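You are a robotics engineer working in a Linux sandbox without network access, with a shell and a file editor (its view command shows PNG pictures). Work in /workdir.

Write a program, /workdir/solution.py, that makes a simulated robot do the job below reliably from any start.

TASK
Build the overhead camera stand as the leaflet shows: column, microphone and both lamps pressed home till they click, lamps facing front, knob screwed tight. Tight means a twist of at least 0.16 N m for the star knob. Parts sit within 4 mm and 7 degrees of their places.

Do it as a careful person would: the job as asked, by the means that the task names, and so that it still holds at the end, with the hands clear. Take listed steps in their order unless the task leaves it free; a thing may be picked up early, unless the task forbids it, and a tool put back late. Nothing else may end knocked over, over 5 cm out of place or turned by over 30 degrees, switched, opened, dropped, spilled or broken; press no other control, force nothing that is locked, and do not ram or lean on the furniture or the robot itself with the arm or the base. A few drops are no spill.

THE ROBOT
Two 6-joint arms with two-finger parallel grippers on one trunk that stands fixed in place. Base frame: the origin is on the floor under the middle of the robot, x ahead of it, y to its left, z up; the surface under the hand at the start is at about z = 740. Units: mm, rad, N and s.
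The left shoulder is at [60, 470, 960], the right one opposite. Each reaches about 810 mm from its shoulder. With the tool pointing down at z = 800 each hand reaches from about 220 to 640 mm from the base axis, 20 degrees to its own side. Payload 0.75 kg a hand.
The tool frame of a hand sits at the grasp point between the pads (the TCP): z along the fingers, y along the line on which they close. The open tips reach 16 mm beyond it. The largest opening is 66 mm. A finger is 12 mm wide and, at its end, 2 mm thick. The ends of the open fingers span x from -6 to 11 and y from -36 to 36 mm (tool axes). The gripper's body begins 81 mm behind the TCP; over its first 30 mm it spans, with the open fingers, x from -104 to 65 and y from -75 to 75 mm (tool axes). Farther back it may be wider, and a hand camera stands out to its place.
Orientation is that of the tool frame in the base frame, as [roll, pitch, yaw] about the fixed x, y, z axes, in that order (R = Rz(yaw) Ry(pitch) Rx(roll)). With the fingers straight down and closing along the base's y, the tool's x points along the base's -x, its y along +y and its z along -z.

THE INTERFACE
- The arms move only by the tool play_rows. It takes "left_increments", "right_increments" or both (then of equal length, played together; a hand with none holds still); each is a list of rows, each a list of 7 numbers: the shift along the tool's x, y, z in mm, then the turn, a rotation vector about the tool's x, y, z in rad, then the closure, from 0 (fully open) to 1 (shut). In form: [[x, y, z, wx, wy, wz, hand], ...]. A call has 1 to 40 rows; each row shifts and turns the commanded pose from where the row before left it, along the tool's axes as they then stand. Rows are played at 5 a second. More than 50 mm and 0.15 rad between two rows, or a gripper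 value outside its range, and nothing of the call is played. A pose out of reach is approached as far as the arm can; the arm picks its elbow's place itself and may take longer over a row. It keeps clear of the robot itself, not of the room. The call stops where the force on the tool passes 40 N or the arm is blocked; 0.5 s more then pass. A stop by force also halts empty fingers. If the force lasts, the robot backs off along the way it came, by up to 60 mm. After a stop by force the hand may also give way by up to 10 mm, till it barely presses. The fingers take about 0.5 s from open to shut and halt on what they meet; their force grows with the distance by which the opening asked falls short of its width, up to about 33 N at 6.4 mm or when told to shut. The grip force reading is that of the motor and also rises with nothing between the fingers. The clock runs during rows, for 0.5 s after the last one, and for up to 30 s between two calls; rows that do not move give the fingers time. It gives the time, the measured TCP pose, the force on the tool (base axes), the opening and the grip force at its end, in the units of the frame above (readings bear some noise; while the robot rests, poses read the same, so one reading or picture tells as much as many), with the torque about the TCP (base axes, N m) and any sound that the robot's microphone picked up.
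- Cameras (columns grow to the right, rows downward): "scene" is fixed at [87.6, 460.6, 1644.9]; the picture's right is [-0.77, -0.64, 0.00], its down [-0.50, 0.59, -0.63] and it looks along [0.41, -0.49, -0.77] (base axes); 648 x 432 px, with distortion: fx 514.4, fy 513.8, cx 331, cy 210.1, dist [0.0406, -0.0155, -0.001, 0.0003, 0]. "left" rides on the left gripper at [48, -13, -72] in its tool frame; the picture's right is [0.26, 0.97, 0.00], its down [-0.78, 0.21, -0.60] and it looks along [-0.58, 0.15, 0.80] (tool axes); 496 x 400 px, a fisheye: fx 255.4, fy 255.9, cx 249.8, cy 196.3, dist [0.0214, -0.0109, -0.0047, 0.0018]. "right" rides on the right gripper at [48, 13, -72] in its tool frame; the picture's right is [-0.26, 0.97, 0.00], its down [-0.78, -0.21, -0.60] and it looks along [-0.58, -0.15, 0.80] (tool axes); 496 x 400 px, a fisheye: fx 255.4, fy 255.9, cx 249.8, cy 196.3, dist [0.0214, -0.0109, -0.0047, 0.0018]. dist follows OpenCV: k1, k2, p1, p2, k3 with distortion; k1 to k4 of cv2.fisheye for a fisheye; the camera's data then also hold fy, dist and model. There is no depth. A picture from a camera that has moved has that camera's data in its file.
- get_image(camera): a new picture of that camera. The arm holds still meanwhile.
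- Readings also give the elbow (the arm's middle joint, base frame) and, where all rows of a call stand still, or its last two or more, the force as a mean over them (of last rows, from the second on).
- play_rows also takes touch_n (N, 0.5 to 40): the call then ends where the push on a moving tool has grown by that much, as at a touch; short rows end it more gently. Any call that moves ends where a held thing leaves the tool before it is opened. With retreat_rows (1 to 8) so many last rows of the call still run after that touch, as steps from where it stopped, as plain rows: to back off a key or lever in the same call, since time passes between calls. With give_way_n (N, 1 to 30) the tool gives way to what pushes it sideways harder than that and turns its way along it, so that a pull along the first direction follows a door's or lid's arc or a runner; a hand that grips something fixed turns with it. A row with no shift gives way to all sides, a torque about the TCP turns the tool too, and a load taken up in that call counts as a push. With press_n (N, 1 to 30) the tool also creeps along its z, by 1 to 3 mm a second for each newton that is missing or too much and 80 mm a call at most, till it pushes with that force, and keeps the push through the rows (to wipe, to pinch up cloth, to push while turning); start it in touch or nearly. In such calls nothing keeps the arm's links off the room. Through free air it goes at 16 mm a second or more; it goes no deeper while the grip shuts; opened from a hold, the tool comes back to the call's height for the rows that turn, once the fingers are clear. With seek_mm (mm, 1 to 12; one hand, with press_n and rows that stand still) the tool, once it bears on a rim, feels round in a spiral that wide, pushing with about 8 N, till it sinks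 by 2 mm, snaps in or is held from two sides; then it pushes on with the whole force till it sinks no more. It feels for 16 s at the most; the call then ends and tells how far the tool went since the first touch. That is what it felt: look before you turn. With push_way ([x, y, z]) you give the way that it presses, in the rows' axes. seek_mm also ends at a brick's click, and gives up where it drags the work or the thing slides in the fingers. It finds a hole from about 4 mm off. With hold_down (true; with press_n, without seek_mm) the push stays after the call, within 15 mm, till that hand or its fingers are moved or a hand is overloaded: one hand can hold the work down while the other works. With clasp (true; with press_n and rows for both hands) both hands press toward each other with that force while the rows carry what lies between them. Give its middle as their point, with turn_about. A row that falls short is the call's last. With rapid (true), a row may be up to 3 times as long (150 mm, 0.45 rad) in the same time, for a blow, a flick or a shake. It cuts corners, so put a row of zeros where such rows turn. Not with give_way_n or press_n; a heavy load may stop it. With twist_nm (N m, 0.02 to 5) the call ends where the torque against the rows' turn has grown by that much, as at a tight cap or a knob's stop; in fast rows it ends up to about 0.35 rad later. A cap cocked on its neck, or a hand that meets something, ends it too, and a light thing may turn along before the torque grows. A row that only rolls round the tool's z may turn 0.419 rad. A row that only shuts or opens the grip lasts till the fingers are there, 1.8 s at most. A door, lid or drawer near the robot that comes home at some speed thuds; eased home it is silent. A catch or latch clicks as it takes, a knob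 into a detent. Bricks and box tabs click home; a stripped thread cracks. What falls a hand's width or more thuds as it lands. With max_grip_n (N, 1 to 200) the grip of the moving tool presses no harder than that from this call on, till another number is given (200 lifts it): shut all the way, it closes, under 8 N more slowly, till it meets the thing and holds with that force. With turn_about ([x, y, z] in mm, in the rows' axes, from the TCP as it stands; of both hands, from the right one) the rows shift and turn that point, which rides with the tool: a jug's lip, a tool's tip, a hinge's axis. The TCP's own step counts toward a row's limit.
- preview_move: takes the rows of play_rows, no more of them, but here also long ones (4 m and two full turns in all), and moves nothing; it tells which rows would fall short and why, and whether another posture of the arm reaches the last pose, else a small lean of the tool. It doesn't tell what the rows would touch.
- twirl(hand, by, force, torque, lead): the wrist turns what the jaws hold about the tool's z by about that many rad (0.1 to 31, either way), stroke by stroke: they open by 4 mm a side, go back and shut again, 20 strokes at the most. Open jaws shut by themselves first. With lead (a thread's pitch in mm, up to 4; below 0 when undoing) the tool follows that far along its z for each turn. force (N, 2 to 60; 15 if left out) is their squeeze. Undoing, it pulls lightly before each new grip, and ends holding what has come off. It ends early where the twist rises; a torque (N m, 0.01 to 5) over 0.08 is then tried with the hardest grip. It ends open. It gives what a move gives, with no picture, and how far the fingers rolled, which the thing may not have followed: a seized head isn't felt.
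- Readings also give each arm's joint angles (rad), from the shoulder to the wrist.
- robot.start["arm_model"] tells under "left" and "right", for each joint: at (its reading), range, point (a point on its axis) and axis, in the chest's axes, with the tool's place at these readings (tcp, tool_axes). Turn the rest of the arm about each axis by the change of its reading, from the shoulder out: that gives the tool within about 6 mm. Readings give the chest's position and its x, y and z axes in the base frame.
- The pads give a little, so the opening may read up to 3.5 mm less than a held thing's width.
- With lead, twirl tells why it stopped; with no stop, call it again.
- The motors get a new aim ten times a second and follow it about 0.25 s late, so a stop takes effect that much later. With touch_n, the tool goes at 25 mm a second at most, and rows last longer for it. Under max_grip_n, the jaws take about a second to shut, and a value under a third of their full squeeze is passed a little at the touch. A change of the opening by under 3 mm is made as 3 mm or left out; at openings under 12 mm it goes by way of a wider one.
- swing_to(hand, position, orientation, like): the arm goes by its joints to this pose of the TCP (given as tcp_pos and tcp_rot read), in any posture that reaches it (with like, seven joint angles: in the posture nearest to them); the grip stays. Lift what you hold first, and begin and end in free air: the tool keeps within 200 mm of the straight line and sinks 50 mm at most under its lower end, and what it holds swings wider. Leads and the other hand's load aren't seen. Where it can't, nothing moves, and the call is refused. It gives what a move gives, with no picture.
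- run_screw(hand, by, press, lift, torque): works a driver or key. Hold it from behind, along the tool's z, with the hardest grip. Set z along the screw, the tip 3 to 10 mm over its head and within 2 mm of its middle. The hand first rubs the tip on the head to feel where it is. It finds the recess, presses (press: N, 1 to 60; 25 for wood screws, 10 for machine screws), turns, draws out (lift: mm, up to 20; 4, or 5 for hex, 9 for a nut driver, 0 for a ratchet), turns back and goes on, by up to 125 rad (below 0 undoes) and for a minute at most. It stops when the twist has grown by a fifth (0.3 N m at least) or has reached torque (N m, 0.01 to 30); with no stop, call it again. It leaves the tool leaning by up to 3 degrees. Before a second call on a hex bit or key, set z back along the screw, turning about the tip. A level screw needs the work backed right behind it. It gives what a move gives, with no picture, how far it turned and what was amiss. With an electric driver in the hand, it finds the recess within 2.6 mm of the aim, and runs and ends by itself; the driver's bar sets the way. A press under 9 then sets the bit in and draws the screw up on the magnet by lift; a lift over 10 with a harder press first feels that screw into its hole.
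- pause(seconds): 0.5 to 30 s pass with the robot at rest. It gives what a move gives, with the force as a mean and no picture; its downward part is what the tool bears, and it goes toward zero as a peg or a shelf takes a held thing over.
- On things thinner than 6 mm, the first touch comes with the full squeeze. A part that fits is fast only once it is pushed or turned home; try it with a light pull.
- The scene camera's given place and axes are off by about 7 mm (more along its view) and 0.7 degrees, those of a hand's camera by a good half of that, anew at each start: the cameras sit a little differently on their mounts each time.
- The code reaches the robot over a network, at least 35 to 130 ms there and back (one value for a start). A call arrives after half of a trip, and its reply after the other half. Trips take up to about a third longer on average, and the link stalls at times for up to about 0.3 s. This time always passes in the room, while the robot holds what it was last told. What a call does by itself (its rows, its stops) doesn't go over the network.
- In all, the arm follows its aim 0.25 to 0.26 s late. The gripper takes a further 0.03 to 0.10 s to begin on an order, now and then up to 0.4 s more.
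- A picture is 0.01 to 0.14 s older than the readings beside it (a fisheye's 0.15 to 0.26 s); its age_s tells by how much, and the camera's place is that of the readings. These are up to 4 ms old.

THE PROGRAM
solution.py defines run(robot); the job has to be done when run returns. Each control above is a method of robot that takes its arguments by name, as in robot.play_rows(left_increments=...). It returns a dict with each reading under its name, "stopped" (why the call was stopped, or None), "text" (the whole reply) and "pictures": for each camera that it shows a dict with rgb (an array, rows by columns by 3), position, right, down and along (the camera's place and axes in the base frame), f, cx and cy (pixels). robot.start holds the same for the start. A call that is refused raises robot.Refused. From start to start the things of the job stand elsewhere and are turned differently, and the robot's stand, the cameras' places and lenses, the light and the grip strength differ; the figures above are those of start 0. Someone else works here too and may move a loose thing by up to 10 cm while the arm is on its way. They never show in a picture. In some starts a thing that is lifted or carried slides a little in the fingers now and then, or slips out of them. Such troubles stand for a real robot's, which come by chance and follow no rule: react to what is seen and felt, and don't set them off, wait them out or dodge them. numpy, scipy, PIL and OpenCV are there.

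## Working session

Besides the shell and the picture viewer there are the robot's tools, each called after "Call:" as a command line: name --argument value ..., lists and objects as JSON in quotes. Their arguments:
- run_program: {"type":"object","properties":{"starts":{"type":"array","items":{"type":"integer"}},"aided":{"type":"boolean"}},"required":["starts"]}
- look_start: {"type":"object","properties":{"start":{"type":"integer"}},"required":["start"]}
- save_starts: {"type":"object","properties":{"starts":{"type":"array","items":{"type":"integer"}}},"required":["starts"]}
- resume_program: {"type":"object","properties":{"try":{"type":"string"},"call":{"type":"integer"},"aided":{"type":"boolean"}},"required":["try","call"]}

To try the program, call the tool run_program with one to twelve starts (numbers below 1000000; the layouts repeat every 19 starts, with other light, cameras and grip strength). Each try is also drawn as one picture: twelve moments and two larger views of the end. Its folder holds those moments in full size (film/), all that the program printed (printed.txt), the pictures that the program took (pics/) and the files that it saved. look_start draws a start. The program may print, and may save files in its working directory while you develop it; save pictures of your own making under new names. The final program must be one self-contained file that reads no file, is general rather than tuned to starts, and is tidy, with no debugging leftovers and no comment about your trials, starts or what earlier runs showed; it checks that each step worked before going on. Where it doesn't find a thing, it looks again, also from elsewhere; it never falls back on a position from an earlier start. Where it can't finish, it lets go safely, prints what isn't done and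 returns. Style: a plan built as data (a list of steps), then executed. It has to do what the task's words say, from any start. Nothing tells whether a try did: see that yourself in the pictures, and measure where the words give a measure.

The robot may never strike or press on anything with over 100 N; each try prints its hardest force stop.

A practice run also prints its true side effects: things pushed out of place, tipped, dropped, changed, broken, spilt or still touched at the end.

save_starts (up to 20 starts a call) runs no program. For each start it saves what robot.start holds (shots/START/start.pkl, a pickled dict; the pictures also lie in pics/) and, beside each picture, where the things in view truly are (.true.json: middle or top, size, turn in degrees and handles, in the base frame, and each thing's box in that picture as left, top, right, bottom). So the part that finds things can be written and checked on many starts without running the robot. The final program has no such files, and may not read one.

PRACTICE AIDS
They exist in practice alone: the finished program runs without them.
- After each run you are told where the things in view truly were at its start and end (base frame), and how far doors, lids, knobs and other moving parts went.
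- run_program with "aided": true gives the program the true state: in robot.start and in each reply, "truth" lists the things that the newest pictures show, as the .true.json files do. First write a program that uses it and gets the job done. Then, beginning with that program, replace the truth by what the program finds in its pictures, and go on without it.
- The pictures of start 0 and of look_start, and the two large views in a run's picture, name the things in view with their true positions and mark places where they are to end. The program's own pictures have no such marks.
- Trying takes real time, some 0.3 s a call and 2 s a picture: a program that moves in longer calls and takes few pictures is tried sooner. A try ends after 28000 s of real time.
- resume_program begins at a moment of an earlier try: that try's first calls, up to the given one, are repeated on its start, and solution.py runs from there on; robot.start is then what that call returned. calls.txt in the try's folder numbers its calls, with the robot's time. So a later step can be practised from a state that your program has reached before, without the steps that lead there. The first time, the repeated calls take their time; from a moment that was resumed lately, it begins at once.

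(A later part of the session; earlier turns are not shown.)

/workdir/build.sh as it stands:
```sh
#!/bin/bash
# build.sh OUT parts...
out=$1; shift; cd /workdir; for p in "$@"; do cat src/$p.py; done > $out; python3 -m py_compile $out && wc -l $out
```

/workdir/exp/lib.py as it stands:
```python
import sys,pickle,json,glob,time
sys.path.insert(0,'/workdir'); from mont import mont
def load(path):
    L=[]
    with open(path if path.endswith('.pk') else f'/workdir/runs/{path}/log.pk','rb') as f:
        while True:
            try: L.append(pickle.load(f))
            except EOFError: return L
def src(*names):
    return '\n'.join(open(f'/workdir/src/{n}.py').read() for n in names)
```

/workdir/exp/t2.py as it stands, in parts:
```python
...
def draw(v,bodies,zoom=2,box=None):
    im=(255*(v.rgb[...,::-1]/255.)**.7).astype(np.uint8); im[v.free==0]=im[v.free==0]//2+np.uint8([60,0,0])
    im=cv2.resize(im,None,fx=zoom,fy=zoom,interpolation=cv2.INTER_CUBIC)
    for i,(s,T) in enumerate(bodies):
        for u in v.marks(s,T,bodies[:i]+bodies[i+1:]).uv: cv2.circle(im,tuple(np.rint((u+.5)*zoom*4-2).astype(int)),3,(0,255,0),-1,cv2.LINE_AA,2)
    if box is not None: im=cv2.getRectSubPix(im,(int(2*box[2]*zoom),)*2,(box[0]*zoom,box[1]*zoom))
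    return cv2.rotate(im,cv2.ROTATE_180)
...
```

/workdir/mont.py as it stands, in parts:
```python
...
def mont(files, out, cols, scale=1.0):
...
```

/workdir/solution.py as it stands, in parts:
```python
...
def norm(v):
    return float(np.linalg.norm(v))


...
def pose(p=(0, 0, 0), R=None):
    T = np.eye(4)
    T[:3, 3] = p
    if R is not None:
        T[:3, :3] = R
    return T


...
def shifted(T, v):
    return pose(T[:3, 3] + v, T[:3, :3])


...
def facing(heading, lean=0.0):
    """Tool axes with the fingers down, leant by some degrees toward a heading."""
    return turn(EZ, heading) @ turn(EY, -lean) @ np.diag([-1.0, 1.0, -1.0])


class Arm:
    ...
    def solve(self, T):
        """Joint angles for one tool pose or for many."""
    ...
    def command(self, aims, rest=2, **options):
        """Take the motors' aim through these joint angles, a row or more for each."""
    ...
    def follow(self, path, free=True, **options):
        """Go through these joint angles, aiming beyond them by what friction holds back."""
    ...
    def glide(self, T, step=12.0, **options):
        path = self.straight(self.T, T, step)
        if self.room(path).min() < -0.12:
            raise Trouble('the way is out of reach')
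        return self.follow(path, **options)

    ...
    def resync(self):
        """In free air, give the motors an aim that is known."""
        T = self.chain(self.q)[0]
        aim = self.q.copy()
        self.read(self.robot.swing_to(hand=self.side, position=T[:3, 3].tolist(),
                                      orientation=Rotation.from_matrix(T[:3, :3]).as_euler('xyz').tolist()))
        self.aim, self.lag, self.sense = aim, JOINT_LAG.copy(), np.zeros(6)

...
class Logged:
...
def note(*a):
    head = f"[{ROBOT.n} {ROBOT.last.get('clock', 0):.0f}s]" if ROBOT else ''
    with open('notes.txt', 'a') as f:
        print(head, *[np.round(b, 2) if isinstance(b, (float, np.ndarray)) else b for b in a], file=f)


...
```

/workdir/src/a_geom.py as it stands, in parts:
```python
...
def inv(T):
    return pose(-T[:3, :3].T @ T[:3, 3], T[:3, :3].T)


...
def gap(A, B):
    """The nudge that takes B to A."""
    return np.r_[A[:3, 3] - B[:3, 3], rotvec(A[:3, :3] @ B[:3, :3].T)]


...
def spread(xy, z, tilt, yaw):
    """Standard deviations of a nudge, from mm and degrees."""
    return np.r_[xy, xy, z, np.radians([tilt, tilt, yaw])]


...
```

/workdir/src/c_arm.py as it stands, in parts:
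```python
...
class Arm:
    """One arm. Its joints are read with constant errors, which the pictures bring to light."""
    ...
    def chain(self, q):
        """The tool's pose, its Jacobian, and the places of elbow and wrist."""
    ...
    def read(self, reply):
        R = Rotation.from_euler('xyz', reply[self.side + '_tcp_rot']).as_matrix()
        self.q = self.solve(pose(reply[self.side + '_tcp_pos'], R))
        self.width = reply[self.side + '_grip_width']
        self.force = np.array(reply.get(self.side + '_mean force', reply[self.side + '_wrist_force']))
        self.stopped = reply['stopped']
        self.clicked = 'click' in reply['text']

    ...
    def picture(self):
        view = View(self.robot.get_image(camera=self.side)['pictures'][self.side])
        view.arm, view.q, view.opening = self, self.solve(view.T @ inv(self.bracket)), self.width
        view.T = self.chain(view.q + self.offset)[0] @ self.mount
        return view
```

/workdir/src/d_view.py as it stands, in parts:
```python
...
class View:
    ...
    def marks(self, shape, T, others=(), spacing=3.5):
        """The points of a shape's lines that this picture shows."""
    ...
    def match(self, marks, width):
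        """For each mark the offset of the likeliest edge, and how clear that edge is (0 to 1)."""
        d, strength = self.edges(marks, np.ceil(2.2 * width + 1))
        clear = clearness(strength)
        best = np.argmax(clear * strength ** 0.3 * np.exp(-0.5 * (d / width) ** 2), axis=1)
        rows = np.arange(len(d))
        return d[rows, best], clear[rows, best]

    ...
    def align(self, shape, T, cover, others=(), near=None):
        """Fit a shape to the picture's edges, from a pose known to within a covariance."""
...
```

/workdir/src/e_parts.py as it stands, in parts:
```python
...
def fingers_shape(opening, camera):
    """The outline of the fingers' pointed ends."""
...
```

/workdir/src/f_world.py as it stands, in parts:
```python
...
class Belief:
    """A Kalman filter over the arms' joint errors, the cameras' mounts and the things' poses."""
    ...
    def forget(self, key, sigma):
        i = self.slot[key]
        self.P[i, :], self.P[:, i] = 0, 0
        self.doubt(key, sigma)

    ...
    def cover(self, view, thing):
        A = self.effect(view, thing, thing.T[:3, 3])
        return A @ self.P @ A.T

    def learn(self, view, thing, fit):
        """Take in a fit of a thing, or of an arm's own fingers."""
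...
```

View /workdir/tmp/a.png

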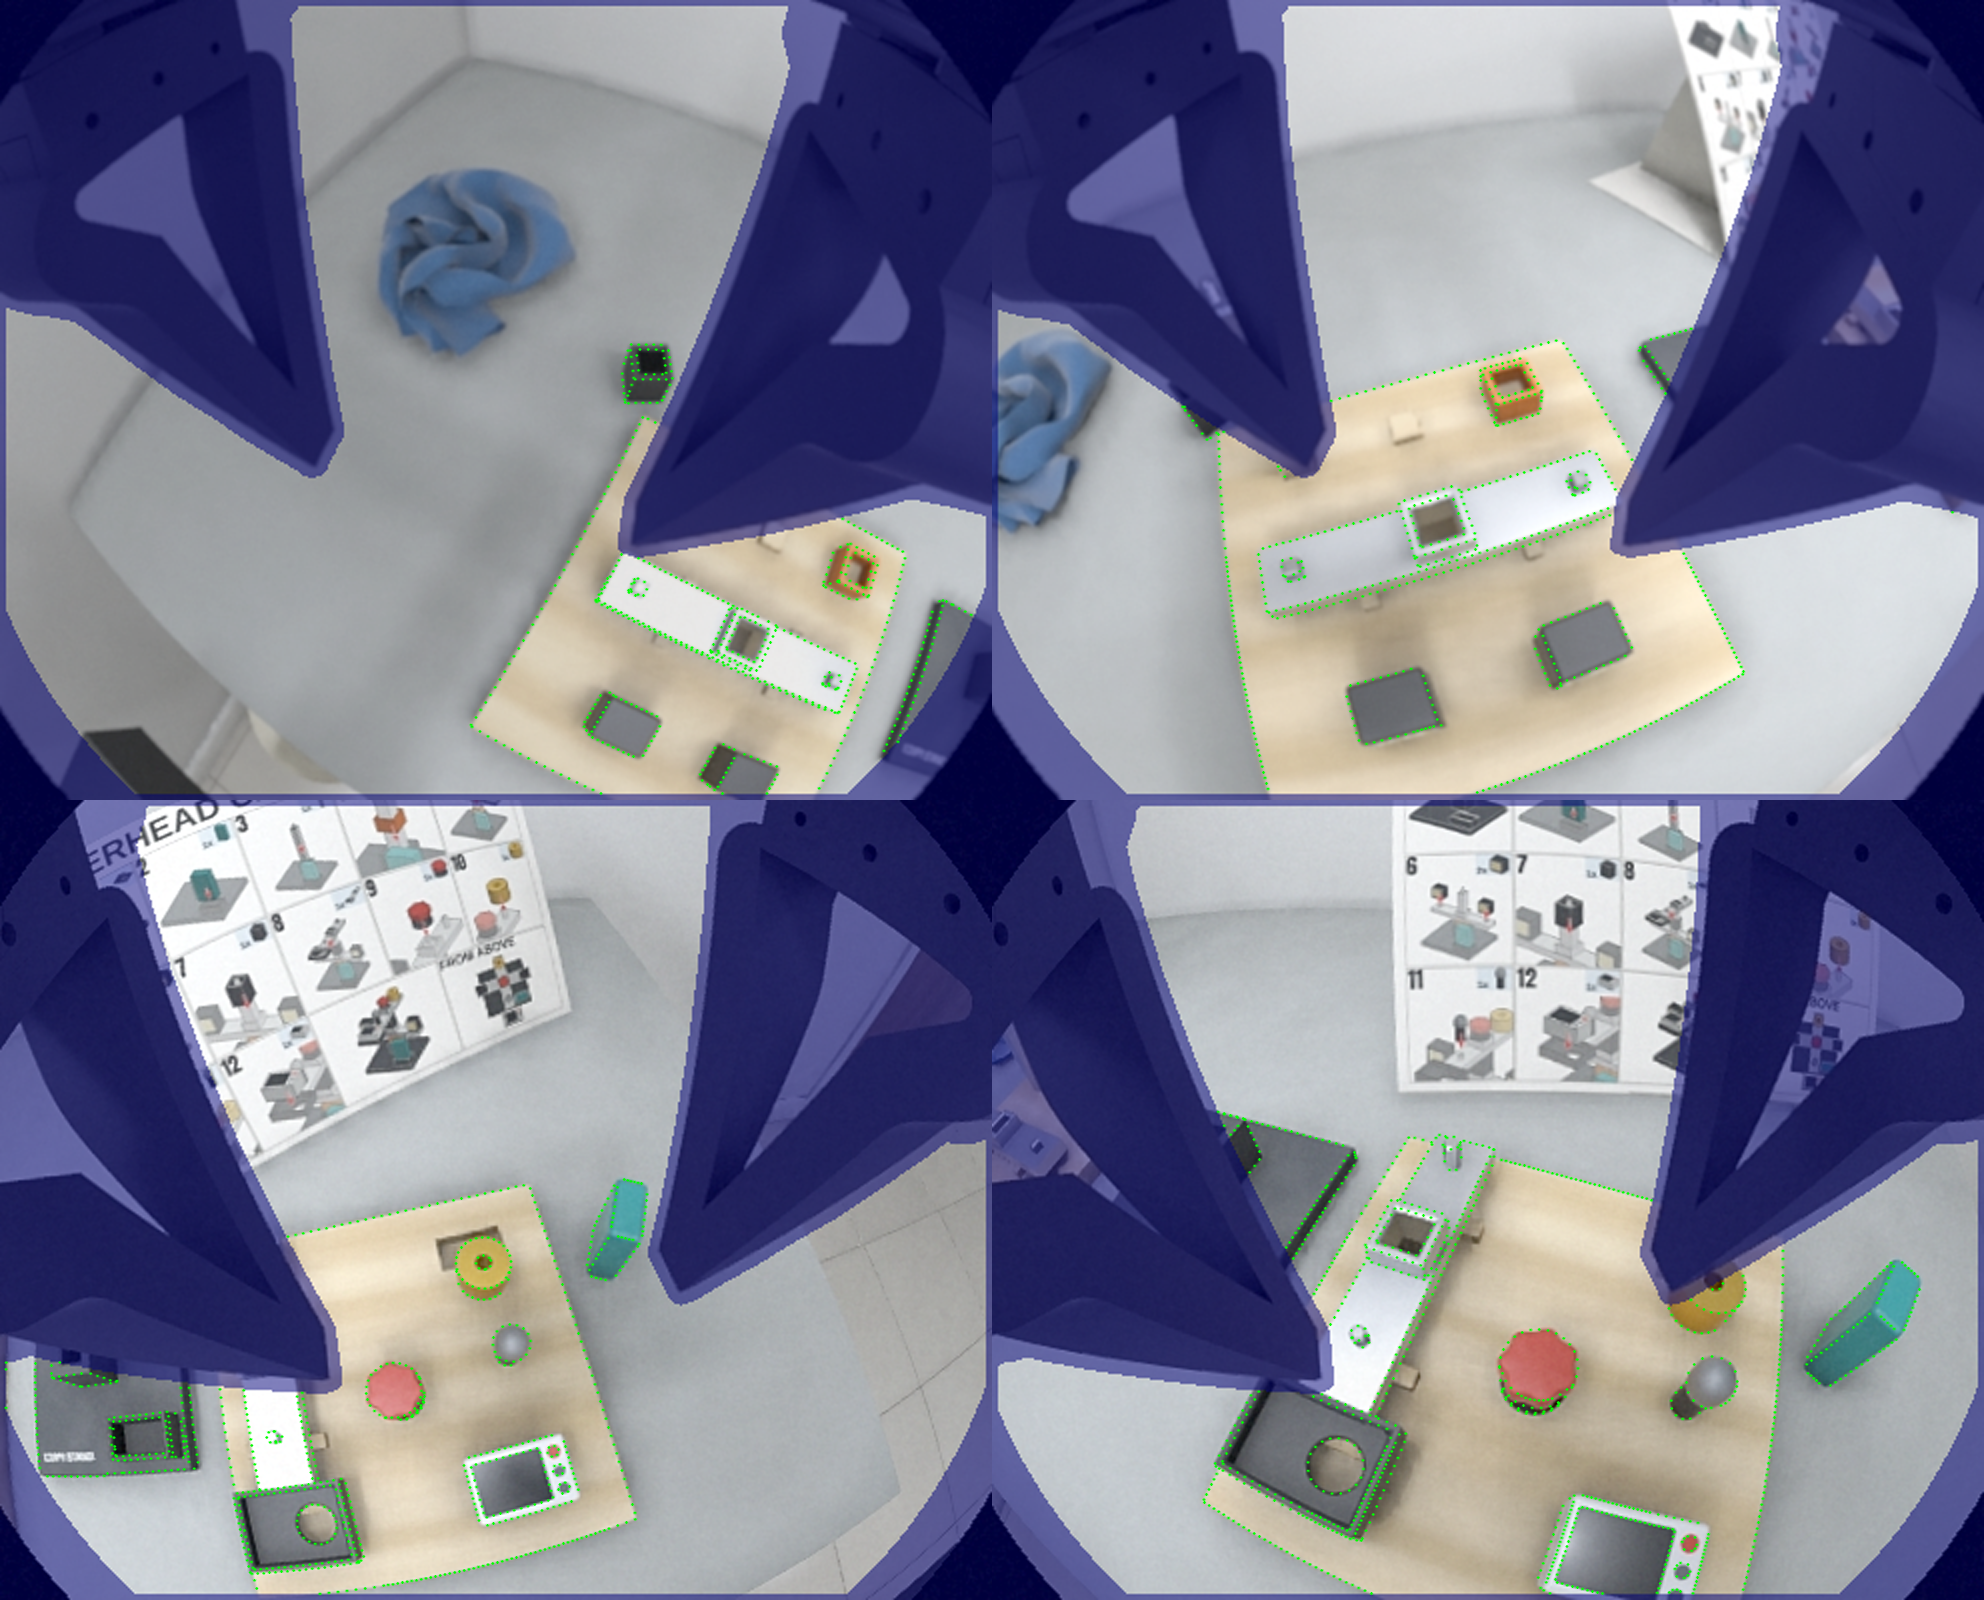

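```bash
cd /workdir/exp; cat > t3.py <<'E'
from t2 import *
ims=[]
for run in sorted(glob.glob('/workdir/runs/008_*')):
    L=load(run+'/log.pk')
    class R:
        start=L[0][2]
        def get_image(camera): return cur
    arms={s:Arm(R,s) for s in('left','right')}; out={'left':'','right':''}; n={'left':0,'right':0}
    for name,k,cur in L[1:]:
        if name!='get_image':
            for a in arms.values(): a.read(cur)
            continue
        if k['camera']=='scene': continue
        a=arms[k['camera']]; n[a.side]+=1
        if n[a.side] not in(1,2,4): continue
        v=a.picture(); B=Belief(list(arms.values()),[]); a.mount=a.bracket.copy(); B.aim(v)
        for it in range(2):
            B.forget((a,'mount'),spread(3.5,3.5,.35,.35)); sh=fingers_shape(v.opening,a.mount); f=v.align(sh,a.T,B.cover(v,a)); B.learn(v,a,f)
        out[a.side]+=f'{f.edges:.2f} {gap(a.mount,a.bracket)[:3]} '
        if '22' in run[-2:] and a.side=='right' and n[a.side]>1: ims.append(draw(v,[(sh,a.T)],2)[200:700,200:800])
    print(run[-7:],out['left'],'|',out['right'],np.sqrt(np.diag(B.P)[B.slot[a,'mount']])[:3])
mont(ims,'../tmp/a.png',2)
E
python3 t3.py
```

```text
_start0 0.99 [-1.7  1.2  1.7] 0.98 [-2.1  1.4  1.7] 0.96 [-2.   1.2  0.1]  | 0.99 [-2.5  2.7  3.3] 0.95 [-2.3  3.3  3. ] 0.92 [-2.2  3.7  3.7]  [3.5 3.5 3.5]
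start10 0.99 [-2.9 -7.5  4.6] 0.99 [-2.9 -6.8  4.6] 0.95 [-3.2 -6.2  4.4]  | 0.97 [-3.2 -2.   2. ] 0.98 [-3.3 -2.   1.6] 0.96 [-1.8 -1.4  1.6]  [0.4 0.5 0.8]
start17 0.94 [ 5.9 -0.5 -0.5] 0.99 [ 5.5 -0.7 -0.5] 0.84 [ 4.8 -0.6  0.9]  | 0.99 [-1.2 -2.   6.9] 0.99 [-1.3 -1.6  6.8] 0.87 [-1.1 -0.9  5.6]  [0.4 0.5 0.9]
start18 0.97 [-7.1  1.4  8.5] 0.97 [-6.9  1.4  8.5] 0.93 [-5.7  1.1  7.7]  | 0.99 [-1.7 -2.2 -2.4] 0.98 [-2.1 -2.3 -2.8] 0.93 [-2.3 -3.  -2.6]  [0.4 0.5 0.9]
start22 0.99 [-1.3 -4.1 -1.6] 0.99 [-1.7 -3.6 -1.6] 0.91 [-1.2 -2.6 -0.2]  | 0.99 [-10.   -1.6   4.4] 0.98 [-9.5 -1.4  4.6] 0.95 [-8.3 -1.6  3.4]  [0.4 0.5 0.8]
start26 0.99 [-0.4 -1.3  3.8] 0.99 [-0.5 -1.4  3. ] 0.96 [-0.6 -1.4  3.7]  | 0.99 [-1.7  3.7 -0.4] 0.95 [-1.7  3.9 -0.6] 0.92 [-2.2  3.4 -0.9]  [0.5 0.5 1. ]
start28 0.99 [-0.4 -1.3 -3.7] 0.98 [-0.1 -1.3 -3.7] 0.93 [ 0.1 -1.5 -3.5]  | 0.98 [-3.1 -3.   6.2] 0.99 [-3.4 -2.8  6.2] 0.89 [-3.2 -2.8  4.5]  [0.4 0.5 0.9]
start33 0.98 [-1.6 -2.   2. ] 0.98 [-1.8 -2.6  1.9] 0.88 [-2.5 -2.5  3. ]  | 0.98 [ 1.1 -3.4  0.2] 0.94 [ 1.6 -2.9 -0.1] 0.93 [ 0.6 -2.7 -0.4]  [0.4 0.5 0.9]
_start4 0.99 [-2.7 -1.3 -4. ] 0.95 [-2.8 -0.8 -4.2] 0.86 [-3.6 -0.4 -2.9]  | 0.99 [ 2.3 -1.6  0.8] 0.96 [ 2.4 -1.3  0.9] 0.89 [ 3.3 -1.3  0.4]  [0.5 0.5 0.9]
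_start8 0.99 [ 2.5 -1.9  1.7] 0.99 [ 1.9 -2.1  1.9] 0.86 [ 0.4 -1.2  4.5]  | 0.87 [ 7.5 -1.8  1.1] 0.99 [ 9.5  1.9 -4.9] 0.87 [ 8.5  2.4 -3.9]  [0.5 0.6 1. ]
```

View /workdir/tmp/a.png

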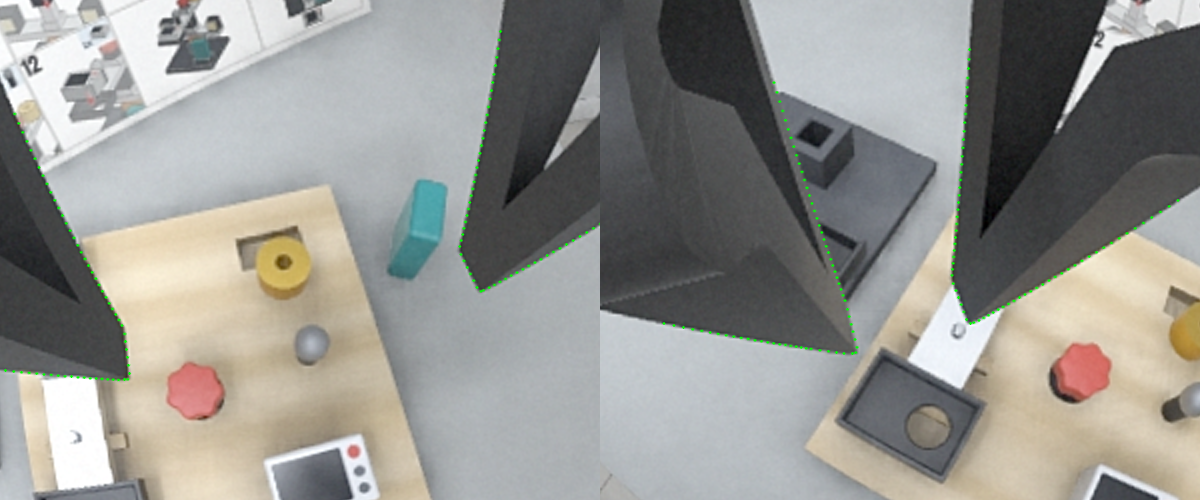

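```bash
cd /workdir/exp; cat > t4.py <<'E'
from t2 import *
np.set_printoptions(precision=2)
for run in ('008_start22','008_start10'):
  L=load(run)
  for side in('left','right'):
    class R:
        start=L[0][2]
        def get_image(camera): return cur
    a=Arm(R,side); first=True; print(run,side)
    for name,k,cur in L[1:]:
        if name!='get_image': a.read(cur); continue
        if k['camera']!=side or a.width<60: continue
        v=a.picture()
        if first:
            B=Belief([a],[])
            for it in range(2):
                B.forget((a,'mount'),spread(3.5,3.5,.35,.35)); sh=fingers_shape(66,a.mount); B.learn(v,a,v.align(sh,a.T,B.cover(v,a)))
            first=False
        T=v.T@inv(a.mount); m=v.marks(sh,T); d,c=v.match(m,2); o=[]
        for sel in (m.uv[:,0]<250,m.uv[:,0]>250):
            s=sel&(c>.9); o.append(np.linalg.lstsq(m.normal[s],d[s],rcond=None)[0])
        print('  ',a.width,o,cur['pictures'][side]['age_s'])
E
python3 t4.py
```

```text
008_start22 left
   66.0 [array([-1.08,  0.54]), array([-0.5 ,  0.69])] 0.199
   66.0 [array([-1.06,  0.45]), array([-0.48,  0.72])] 0.206
   66.0 [array([-1.01,  0.6 ]), array([-0.34,  0.78])] 0.214
   66.0 [array([-1.01,  0.48]), array([-0.48,  0.68])] 0.207
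   66.0 [array([-0.95,  0.57]), array([-0.47,  0.33])] 0.215
   66.0 [array([-0.65,  0.01]), array([-0.4,  0.8])] 0.189
008_start22 right
   66.0 [array([0.75, 1.22]), array([0.37, 1.82])] 0.228
   66.0 [array([0.65, 1.3 ]), array([0.34, 1.69])] 0.244
   66.0 [array([0.56, 1.43]), array([0.29, 1.63])] 0.253
   65.8 [array([0.73, 1.29]), array([0.34, 1.87])] 0.254
   65.8 [array([0.7 , 1.29]), array([0.  , 1.58])] 0.255
   65.8 [array([0.65, 1.22]), array([0.3 , 1.84])] 0.243
008_start10 left
   65.9 [array([-0.84, -0.89]), array([-0.1 , -0.81])] 0.19
   65.9 [array([-0.83, -0.89]), array([-0.15, -0.79])] 0.185
   65.9 [array([-0.79, -0.78]), array([ 0.03, -0.92])] 0.184
   65.9 [array([-0.73, -0.91]), array([-0.08, -0.79])] 0.183
   65.9 [array([-0.52, -0.89]), array([-0.04, -0.87])] 0.208
008_start10 right
   65.9 [array([0.92, 0.28]), array([0.56, 0.97])] 0.23
   65.9 [array([0.81, 0.4 ]), array([0.49, 0.76])] 0.22
   65.9 [array([0.74, 0.53]), array([0.47, 0.9 ])] 0.249
   65.9 [array([0.86, 0.35]), array([0.47, 0.84])] 0.221
   65.9 [array([0.74, 0.46]), array([0.18, 0.86])] 0.246
   65.9 [array([0.72, 0.46]), array([0.42, 0.84])] 0.242
```

```bash
cd /workdir/exp; cat > t4.py <<'E'
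from t2 import *
np.set_printoptions(precision=2)
for run in ('008_start22',):
  L=load(run)
  for side in('left','right'):
    class R:
        start=L[0][2]
        def get_image(camera): return cur
    a=Arm(R,side)
    for name,k,cur in L[1:]:
        if name!='get_image': a.read(cur); last=k; continue
        if k['camera']!=side: continue
        v=a.picture(); print(len(last[side+'_increments']),(v.q-a.q)*1000,gap(a.chain(v.q)[0],a.T)*[1,1,1,57,57,57])
  # creep of the idle arm
  p=None
  for name,k,cur in L[1:]:
    if name=='play_rows' and 'left_increments' in k: p=cur['left_tcp_pos']; n=0
    elif name=='play_rows':
        n+=1
        if n<4: print(p,cur['left_tcp_pos'],cur['clock'])
E
python3 t4.py
```

```text
3 [ 0.72 -1.05  2.82 -0.16 -2.01  0.47] [-0.26  0.26 -0.41 -0.02 -0.01  0.02]
3 [-1.24 -1.76  3.47  1.72 -2.13 -0.27] [-0.45 -0.   -0.27  0.08 -0.06 -0.05]
3 [-2.21  0.04 -0.03  0.09  0.45 -1.77] [-0.77 -0.61  0.    0.03  0.01 -0.03]
5 [-1.51  1.   -1.24 -0.07  0.51 -1.29] [-0.37 -0.62 -0.09  0.01  0.01 -0.01]
3 [ 0.42 -0.45  1.42  1.16 -0.82  2.03] [-0.1   0.46 -0.23  0.05 -0.02 -0.1 ]
3 [-1.43 -0.42  1.44  0.26 -0.92 -1.72] [-0.46 -0.35 -0.24  0.01 -0.    0.01]
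3 [-1.87  1.22 -2.7   0.3   2.16 -0.39] [-0.59 -0.78  0.16  0.04  0.02 -0.09]
3 [ 0.49 -1.7   2.34 -0.36 -0.6   0.26] [-0.52  0.08  0.01 -0.02  0.    0.01]
3 [-0.43 -0.21 -0.1  -0.04 -0.48 -0.49] [ 0.18 -0.12  0.1   0.02 -0.04  0.  ]
3 [-0.76  2.7  -5.6   1.01  0.87 -1.6 ] [ 0.88  0.73  0.37  0.13 -0.03  0.04]
5 [ 0.87  2.92 -4.68 -0.22  0.88  0.23] [ 0.39  0.93  0.01  0.03 -0.04  0.04]
3 [ 0.32 -2.93  4.57 -0.1  -1.97  0.16] [-0.78 -0.21  0.06 -0.   -0.02 -0.01]
3 [ 0.1   3.31 -4.97  0.62  0.76 -0.43] [ 0.89  0.82 -0.05  0.06 -0.02  0.02]
3 [ 0.71  2.6  -4.92 -1.57 -0.37  1.91] [ 0.58  0.84  0.15  0.07 -0.15 -0.06]
[329.9, 499.7, 1030.1] [329.9, 499.3, 1029.5] 12.3
[329.9, 499.7, 1030.1] [329.9, 499.3, 1029.5] 13.4
[329.9, 499.7, 1030.1] [329.9, 499.3, 1029.4] 14.6
[330.1, 500.0, 1029.6] [330.2, 500.0, 1030.4] 73.5
[330.1, 500.0, 1029.6] [330.3, 500.0, 1030.7] 74.7
[330.1, 500.0, 1029.6] [330.8, 499.9, 1031.4] 77.1
```

```bash
cd /workdir; cat > src/e2.py <<'E'
def run(robot):
    robot = Logged(robot)
    rng = np.random.default_rng(0)
    for side in ('right', 'left'):
        a = Arm(robot, side); s = a.outward; a.resync()
        def rec(tag, T):
            J = a.chain(a.q)[1].copy(); J[:3] /= 1000
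            tau = J.T @ np.r_[a.force, robot.last[side + '_ft_torque']]
            note(side, tag, *np.round(np.r_[(a.aim - a.q) * 1000, tau, gap(a.T, T)[:3], a.sense], 2))
        def go(T):
            q0, q1 = a.joints, a.solve(T)
            n = int(1.4 * max(np.abs(q1 - q0).max() / .1, norm(T[:3, 3] - a.T[:3, 3]) / 40)) + 1
            a.follow([q0 + (q1 - q0) * (1 - np.cos(np.pi * (i + 1) / n)) / 2 for i in range(n)])
        for k in range(6):
            T = pose((rng.uniform(330, 450), s * rng.uniform(150, 330), rng.uniform(940, 980)), facing(-s * rng.uniform(0, 70), rng.uniform(0, 30)))
            go(T); rec('go', T)
            if k % 2:
                a.command([a.q + a.lag.mean(0)]); rec('relax', T)
            for d in (.5, 1, 3): a.read(robot.pause(seconds=d)); rec(f'pause{d}', T)
            for j in range(3):
                T = shifted(T, rng.normal(0, 2.5, 3)); a.glide(T); rec('nudge', T)
            T = shifted(T, (0, 0, -25)); a.glide(T); rec('down', T)
        go(pose((330, s * 500, 1030), facing(0)))
E
./build.sh solution.py a_geom b_shape c_arm d_view x_dev e2
```

```text
674 solution.py
```

Call:
run_program --starts '[1]' --aided true

```text
start 1: the program ran to its end; ended at 188 s after 106 calls; force stops 0; side effects: none; picture: runs/009_start1/film.png
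truly, at the start (base frame, mm): camera stand base middle [544.0, -27.0, 766.0], turned -80.0 degrees; battery pack middle [610.0, -341.0, 781.0], turned -91.0 degrees; short spacer middle [639.0, 212.0, 769.0], turned -84.0 degrees; lamp bar middle [552.0, 274.0, 779.0], turned -84.0 degrees; long spacer middle [632.0, 282.0, 778.0], turned -84.0 degrees; camera boom middle [533.0, -190.0, 781.0], turned -91.0 degrees; counterweight middle [359.0, -348.0, 752.0], turned -3.0 degrees; small camera middle [450.0, -328.0, 766.0], turned -91.0 degrees; square column middle [625.0, 351.0, 824.0], turned -84.0 degrees; little lamp middle [468.0, 310.0, 776.0], turned -84.0 degrees; little lamp middle [477.0, 221.0, 776.0], turned -84.0 degrees; star knob middle [521.0, -270.0, 771.0], turned -91.0 degrees; microphone middle [530.0, -345.0, 781.0], turned -91.0 degrees; boom parts board middle [526.0, -270.0, 753.0], turned -91.0 degrees
truly, at the end (base frame, mm): camera stand base middle [544.0, -27.0, 766.0], turned -80.0 degrees; battery pack middle [610.0, -341.0, 781.0], turned -91.0 degrees; short spacer middle [639.0, 212.0, 769.0], turned -84.0 degrees; lamp bar middle [552.0, 274.0, 779.0], turned -84.0 degrees; long spacer middle [632.0, 282.0, 778.0], turned -84.0 degrees; camera boom middle [533.0, -190.0, 781.0], turned -91.0 degrees; counterweight middle [359.0, -348.0, 752.0], turned -3.0 degrees; small camera middle [450.0, -328.0, 766.0], turned -91.0 degrees; square column middle [625.0, 351.0, 824.0], turned -84.0 degrees; little lamp middle [468.0, 310.0, 776.0], turned -84.0 degrees; little lamp middle [477.0, 221.0, 776.0], turned -84.0 degrees; star knob middle [521.0, -270.0, 771.0], turned -91.0 degrees; microphone middle [530.0, -345.0,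 781.0], turned -91.0 degrees; column parts board middle [547.0, 273.0, 753.0], turned -84.0 degrees; boom parts board middle [526.0, -270.0, 753.0], turned -91.0 degrees
```

```bash
cd /workdir; python3 - <<'E'
import numpy as np
np.set_printoptions(precision=1,suppress=True,linewidth=200)
rows=[l.split() for l in open('runs/009_start1/notes.txt') if '<' not in l]
for side in('right','left'):
    R=[r for r in rows if r[2]==side]; X=np.array([[float(x) for x in r[4:]] for r in R])
    for j in range(6):
        A=np.c_[X[:,j]/1000,np.ones(len(X))]; c=np.linalg.lstsq(A,X[:,6+j],rcond=None)[0]; print(side,j,c.round(2),np.std(A@c-X[:,6+j]).round(3),np.std(X[:,6+j]).round(3))
    if side=='right':
        for r,x in list(zip(R,X))[:35]: print(r[3].ljust(8),x[:6],x[12:15],x[15:])
    for t in('nudge','down','go'): print(t,np.sqrt((np.array([x[12:15] for r,x in zip(R,X) if r[3]==t])**2).mean(0)).round(2))
E
```

```text
right 0 [-15.7   0.1] 0.133 0.144
right 1 [-10.7  -0.2] 0.429 0.457
right 2 [-96.3  -0.7] 0.618 1.0
right 3 [ 3.8 -0. ] 0.063 0.064
right 4 [ 9.4 -0.2] 0.546 0.549
right 5 [ 0.3 -0. ] 0.023 0.024
go       [  6.9 -36.1   6.2 -10.   -8.6  13.6] [-0.  -1.4 -5.6] [ 1. -1.  1. -1. -1.  1.]
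pause0.5 [  6.5 -36.6   1.9  -8.1  -1.1   5.1] [-0.1 -1.1 -6.8] [ 1. -1.  1. -1. -1.  1.]
pause1   [  6.2 -36.3   1.8  -8.8  -2.4   6.3] [-0.4 -1.2 -6.8] [ 1. -1.  1. -1. -1.  1.]
pause3   [  6.4 -33.5  -1.7  -8.5   0.    7. ] [-0.8 -1.6 -6.6] [ 1. -1.  1. -1. -1.  1.]
nudge    [  4.2 -38.9 -12.4  -7.8  -1.2   9.8] [-1.8 -0.9 -2.8] [ 1. -1. -1. -1.  1.  1.]
nudge    [ -1.2 -38.    3.   -3.8  -5.3  -4.8] [ 0.4 -0.9 -0.3] [-1.  -1.   1.  -0.8 -1.  -1. ]
nudge    [ -1.6 -38.8   4.6  -3.1  -7.8   0.6] [-0.2  0.4 -0. ] [-1. -1.  1.  1. -1. -1.]
down     [-2.9  1.3 -0.9 -4.8 -3.4  6.2] [-0.9 -0.3 -1.4] [-1.  1.  1. -1. -1.  1.]
go       [-2.7 -6.  -9.1  3.3 -0.7 -7.4] [ 1.5  0.3 -1.1] [-1.  1. -1.  1.  1. -1.]
relax    [  0.2 -26.6  -0.   -0.9  -6.3  -1.2] [ 1.2  0.4 -1. ] [-1.  1. -1.  1.  1. -1.]
pause0.5 [  0.2 -26.4   0.5  -0.9  -6.9  -1.2] [ 1.2  0.4 -0.8] [-1.  1. -1.  1.  1. -1.]
pause1   [  0.2 -26.3   0.9  -0.9  -7.5  -1.2] [ 1.2  0.4 -0.6] [-1.  1. -1.  1.  1. -1.]
pause3   [ -0.3 -25.1  -0.1  -0.8  -7.7  -1.8] [ 0.8  0.4 -0.4] [-1.  1. -1.  1.  1. -1.]
nudge    [ -4.6 -37.4 -16.2   3.1   2.9  -9.2] [-1.6 -0.1  1.8] [-1. -1. -1.  1.  1. -1.]
nudge    [  2.9  -1.6 -18.4  -2.4   3.9   8.3] [-0.  -0.7  1.3] [ 1.   1.  -1.  -0.5  1.   1. ]
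nudge    [-2.3 -3.4 -0.5 -1.1 -2.4 -6.6] [ 1.2 -0.6  0. ] [-1.   1.   1.  -1.  -1.  -0.8]
down     [ 3.  -4.3  2.1 -1.  -7.1 -0.3] [-0.3  0.1  0.3] [ 1.   1.   1.  -0.2 -1.  -0.1]
go       [  3.2 -36.2  -4.4  -1.3  11.1   8.7] [ 1.5 -1.6 -0.2] [-1. -1.  1. -1.  1.  1.]
pause0.5 [  3.4 -35.4  -5.5  -1.3  11.4   8.9] [ 1.3 -1.8 -0.2] [-1. -1.  1. -1.  1.  1.]
pause1   [  3.8 -35.3  -5.5  -1.4   9.3   9.3] [ 1.  -2.1 -0.2] [-1. -1.  1. -1.  1.  1.]
pause3   [  4.2 -33.3  -8.3  -1.3  11.1   8.7] [ 0.7 -2.5 -0.2] [-1. -1.  1. -1.  1.  1.]
nudge    [  9.7   0.5 -23.8  -2.7  13.    7. ] [ 0.1 -0.2 -0. ] [ 1.  1. -1. -1.  1.  1.]
nudge    [  0.9 -33.1  -8.3   0.9   4.8   1.2] [-2.4  2.   1.8] [ 1.  -1.   0.4 -1.   1.   0.4]
nudge    [ -4.5   2.8 -26.4   3.   11.5  -8.2] [0.5 0.3 0.2] [-1.  1. -1.  1.  1. -1.]
down     [ 0.3 -0.3 -4.  -1.3  0.8 -0. ] [-0.7 -0.1 -1.1] [ 0.8  1.   1.  -1.  -1.   1. ]
go       [  2.1  -3.1 -13.8   1.   -0.2  -4.2] [2.6 1.5 2.2] [ 1.  1. -1.  1. -1. -1.]
relax    [ -0.7 -21.7  -2.4  -2.7   1.7   4.1] [2.4 1.8 2.2] [ 1.  1. -1.  1. -1. -1.]
pause0.5 [ -0.5 -21.6  -2.9  -2.7   2.    4.4] [2.4 1.7 2.1] [ 1.  1. -1.  1. -1. -1.]
pause1   [ -0.7 -21.8  -3.   -2.    1.4   2.9] [2.3 1.6 2. ] [ 1.  1. -1.  1. -1. -1.]
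pause3   [  0.3 -21.5  -4.   -3.3   1.6   4.4] [2.2 1.3 1.8] [ 1.  1. -1.  1. -1. -1.]
nudge    [  5.7  -1.2 -22.1  -4.3  12.7   8.6] [-0.  -1.6 -1.6] [ 1.  1. -1. -1.  1.  1.]
nudge    [ -2.7 -35.2 -18.9  -0.4   7.3  -1. ] [-0.5  0.3  1.7] [-1. -1. -1. -1.  1. -1.]
nudge    [ -4.5 -33.8  -7.5   2.6   3.8  -3.5] [-1.4  0.5 -2.1] [-1. -1.  1.  1. -1. -1.]
down     [-1.9 -1.9 -1.4 -1.  -3.6 -1.9] [ 0.8 -0.1  0.8] [-1.   1.   1.   0.5 -1.  -1. ]
go       [ -4.7 -32.5   1.9  -2.8  -4.7   3. ] [0.1 1.6 2.3] [-1. -1.  1. -1. -1.  1.]
nudge [1.  0.9 1.6]
down [0.7 0.8 1.1]
go [1.4 1.3 2.8]
left 0 [-23.  -0.] 0.117 0.136
left 1 [-15.4  -0.2] 0.342 0.399
left 2 [-115.5   -0.8] 0.393 0.815
left 3 [-1.4  0. ] 0.057 0.057
left 4 [14.3 -0.1] 0.447 0.45
left 5 [-0.3  0. ] 0.021 0.021
nudge [0.8 1.  1.6]
down [1.2 1.3 1.7]
go [1.1 1.  4.3]
```

```bash
cd /workdir/exp; cat > t5.py <<'E'
from t2 import *
L=load('009_start1')
class R: start=L[0][2]
a=Arm(R,'right'); D=[]
for i,(n,k,o) in enumerate(L[1:52]):
    a.read(o); j=np.array(o['right_joint angles'])[[0,1,3,4,5,6]]; D.append((a.q-j)*1000)
    if i<7 or 10<i<16 or 19<i<24: print(n[:5],o['clock'],o['right_tcp_pos'],o['right_tcp_rot'],(j*1000).astype(int),D[-1],a.chain(j)[0][:3,3]-a.T[:3,3],o['right_wrist_force'])
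print(np.std(D,0))
E
python3 t5.py
```

```text
swing 0.8 [386.2, -224.3, 1029.0] [-3.136, -0.014, -3.14] [ 644  178 1445    3 1532  641] [-0.2  0.2  0.7  0.9  0.3  1. ] [0.2 0.  0.3] [-0.4, -0.4, 1.4]
play_ 3.8 [406.4, -200.0, 936.0] [-3.131, 0.412, -3.117] [ 792  164 1845 -382  874  979] [ 0.6  0.1 -0.5 -0.3 -1.1  0.4] [-0.1 -0.5 -0.2] [3.4, 3.8, -0.5]
pause 4.8 [406.3, -199.7, 934.8] [-3.136, 0.414, -3.123] [ 792  164 1850 -384  866  986] [ 1.1  0.5 -1.2 -0.1 -0.7  1.9] [-0.  -0.7 -0.2] [4.6, 2.7, 0.2]
pause 6.4 [406.0, -199.8, 934.8] [-3.135, 0.413, -3.122] [ 792  164 1850 -384  866  986] [ 1.3  0.2 -1.   0.5  0.6  0.7] [ 0.3 -0.6 -0.2] [3.3, 3.4, -0.3]
pause 10.0 [405.6, -200.2, 935.0] [-3.136, 0.414, -3.121] [ 794  162 1852 -384  864  986] [-0.9 -0.6  0.5  0.2  0.2  0. ] [-0.1  0.4 -0.1] [2.2, 1.8, -0.6]
play_ 11.3 [405.5, -196.2, 941.2] [-3.133, 0.42, -3.119] [ 803  161 1833 -389  885  991] [ 0.5 -0.5 -0.2  0.7  0.4 -0.3] [ 0.2 -0.2 -0.2] [0.0, -0.5, -2.8]
play_ 12.5 [406.0, -199.4, 942.1] [-3.142, 0.428, -3.124] [ 798  148 1848 -391  871  991] [-1.2  0.3  0.7 -0.3 -1.6  1.2] [-0.4  0.3  0.3] [3.5, 4.3, -0.3]
pause 21.5 [418.8, -181.2, 973.7] [-3.14, 0.152, -2.48] [ 679  269 1511   -3 1210   17] [ 0.8 -0.7  0.6 -1.6 -0.3  2.6] [ 0.1  0.  -0.1] [-0.3, 0.3, -0.5]
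pause 23.1 [418.8, -181.2, 973.9] [-3.14, 0.152, -2.48] [ 679  269 1511   -3 1211   17] [ 0.8 -0.8  0.2 -1.6 -0.7  2.6] [-0.  -0.1 -0.4] [-0.2, 1.0, -0.7]
pause 26.6 [418.4, -181.2, 974.1] [-3.14, 0.152, -2.48] [ 679  267 1511   -3 1211   17] [ 1.4 -0.   1.2 -1.7 -0.5  3.2] [ 0.3 -0.1  0.4] [1.0, 1.0, -0.4]
play_ 27.8 [418.6, -182.0, 979.7] [3.141, 0.162, -2.48] [ 679  257 1511   -3 1213   17] [-1.3 -1.3 -0.3  0.9  0.2 -0.4] [-0.3  0.3 -0.7] [-0.3, 0.6, -3.6]
play_ 29.0 [418.5, -181.8, 981.5] [3.14, 0.16, -2.48] [ 679  255 1504   -2 1220   17] [-1.3  1.  -0.   1.   1.7 -0.7] [-0.   0.5  0.5] [-2.7, -2.8, -1.5]
pause 35.9 [413.3, -269.2, 967.3] [3.141, 0.078, -2.671] [ 518  145 1702   -3 1216   49] [ 0.6 -0.2  0.  -0.4  0.8  0. ] [ 0.2 -0.1 -0. ] [3.6, 2.6, -1.0]
pause 39.5 [413.0, -269.6, 967.3] [3.141, 0.079, -2.672] [ 518  143 1705   -3 1216   49] [ 0.1 -0.2 -0.1 -0.5 -1.   0.6] [-0.2 -0.1 -0.1] [3.3, 2.4, -0.8]
play_ 40.7 [413.7, -266.8, 968.4] [3.14, 0.072, -2.67] [ 524  154 1686   -2 1232   51] [-1.3 -1.6  1.6 -0.2 -2.4  0.7] [-0.3  0.5 -0.2] [-3.5, -2.8, -0.9]
play_ 41.9 [409.6, -264.9, 972.2] [-3.138, 0.068, -2.657] [ 534  143 1686   -9 1244   51] [ 0.2  0.6  0.3  1.7 -0.   0.9] [ 0.3 -0.3  0.3] [4.4, 2.1, -0.2]
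[0.8 0.8 0.9 1.  0.9 1.2]
```

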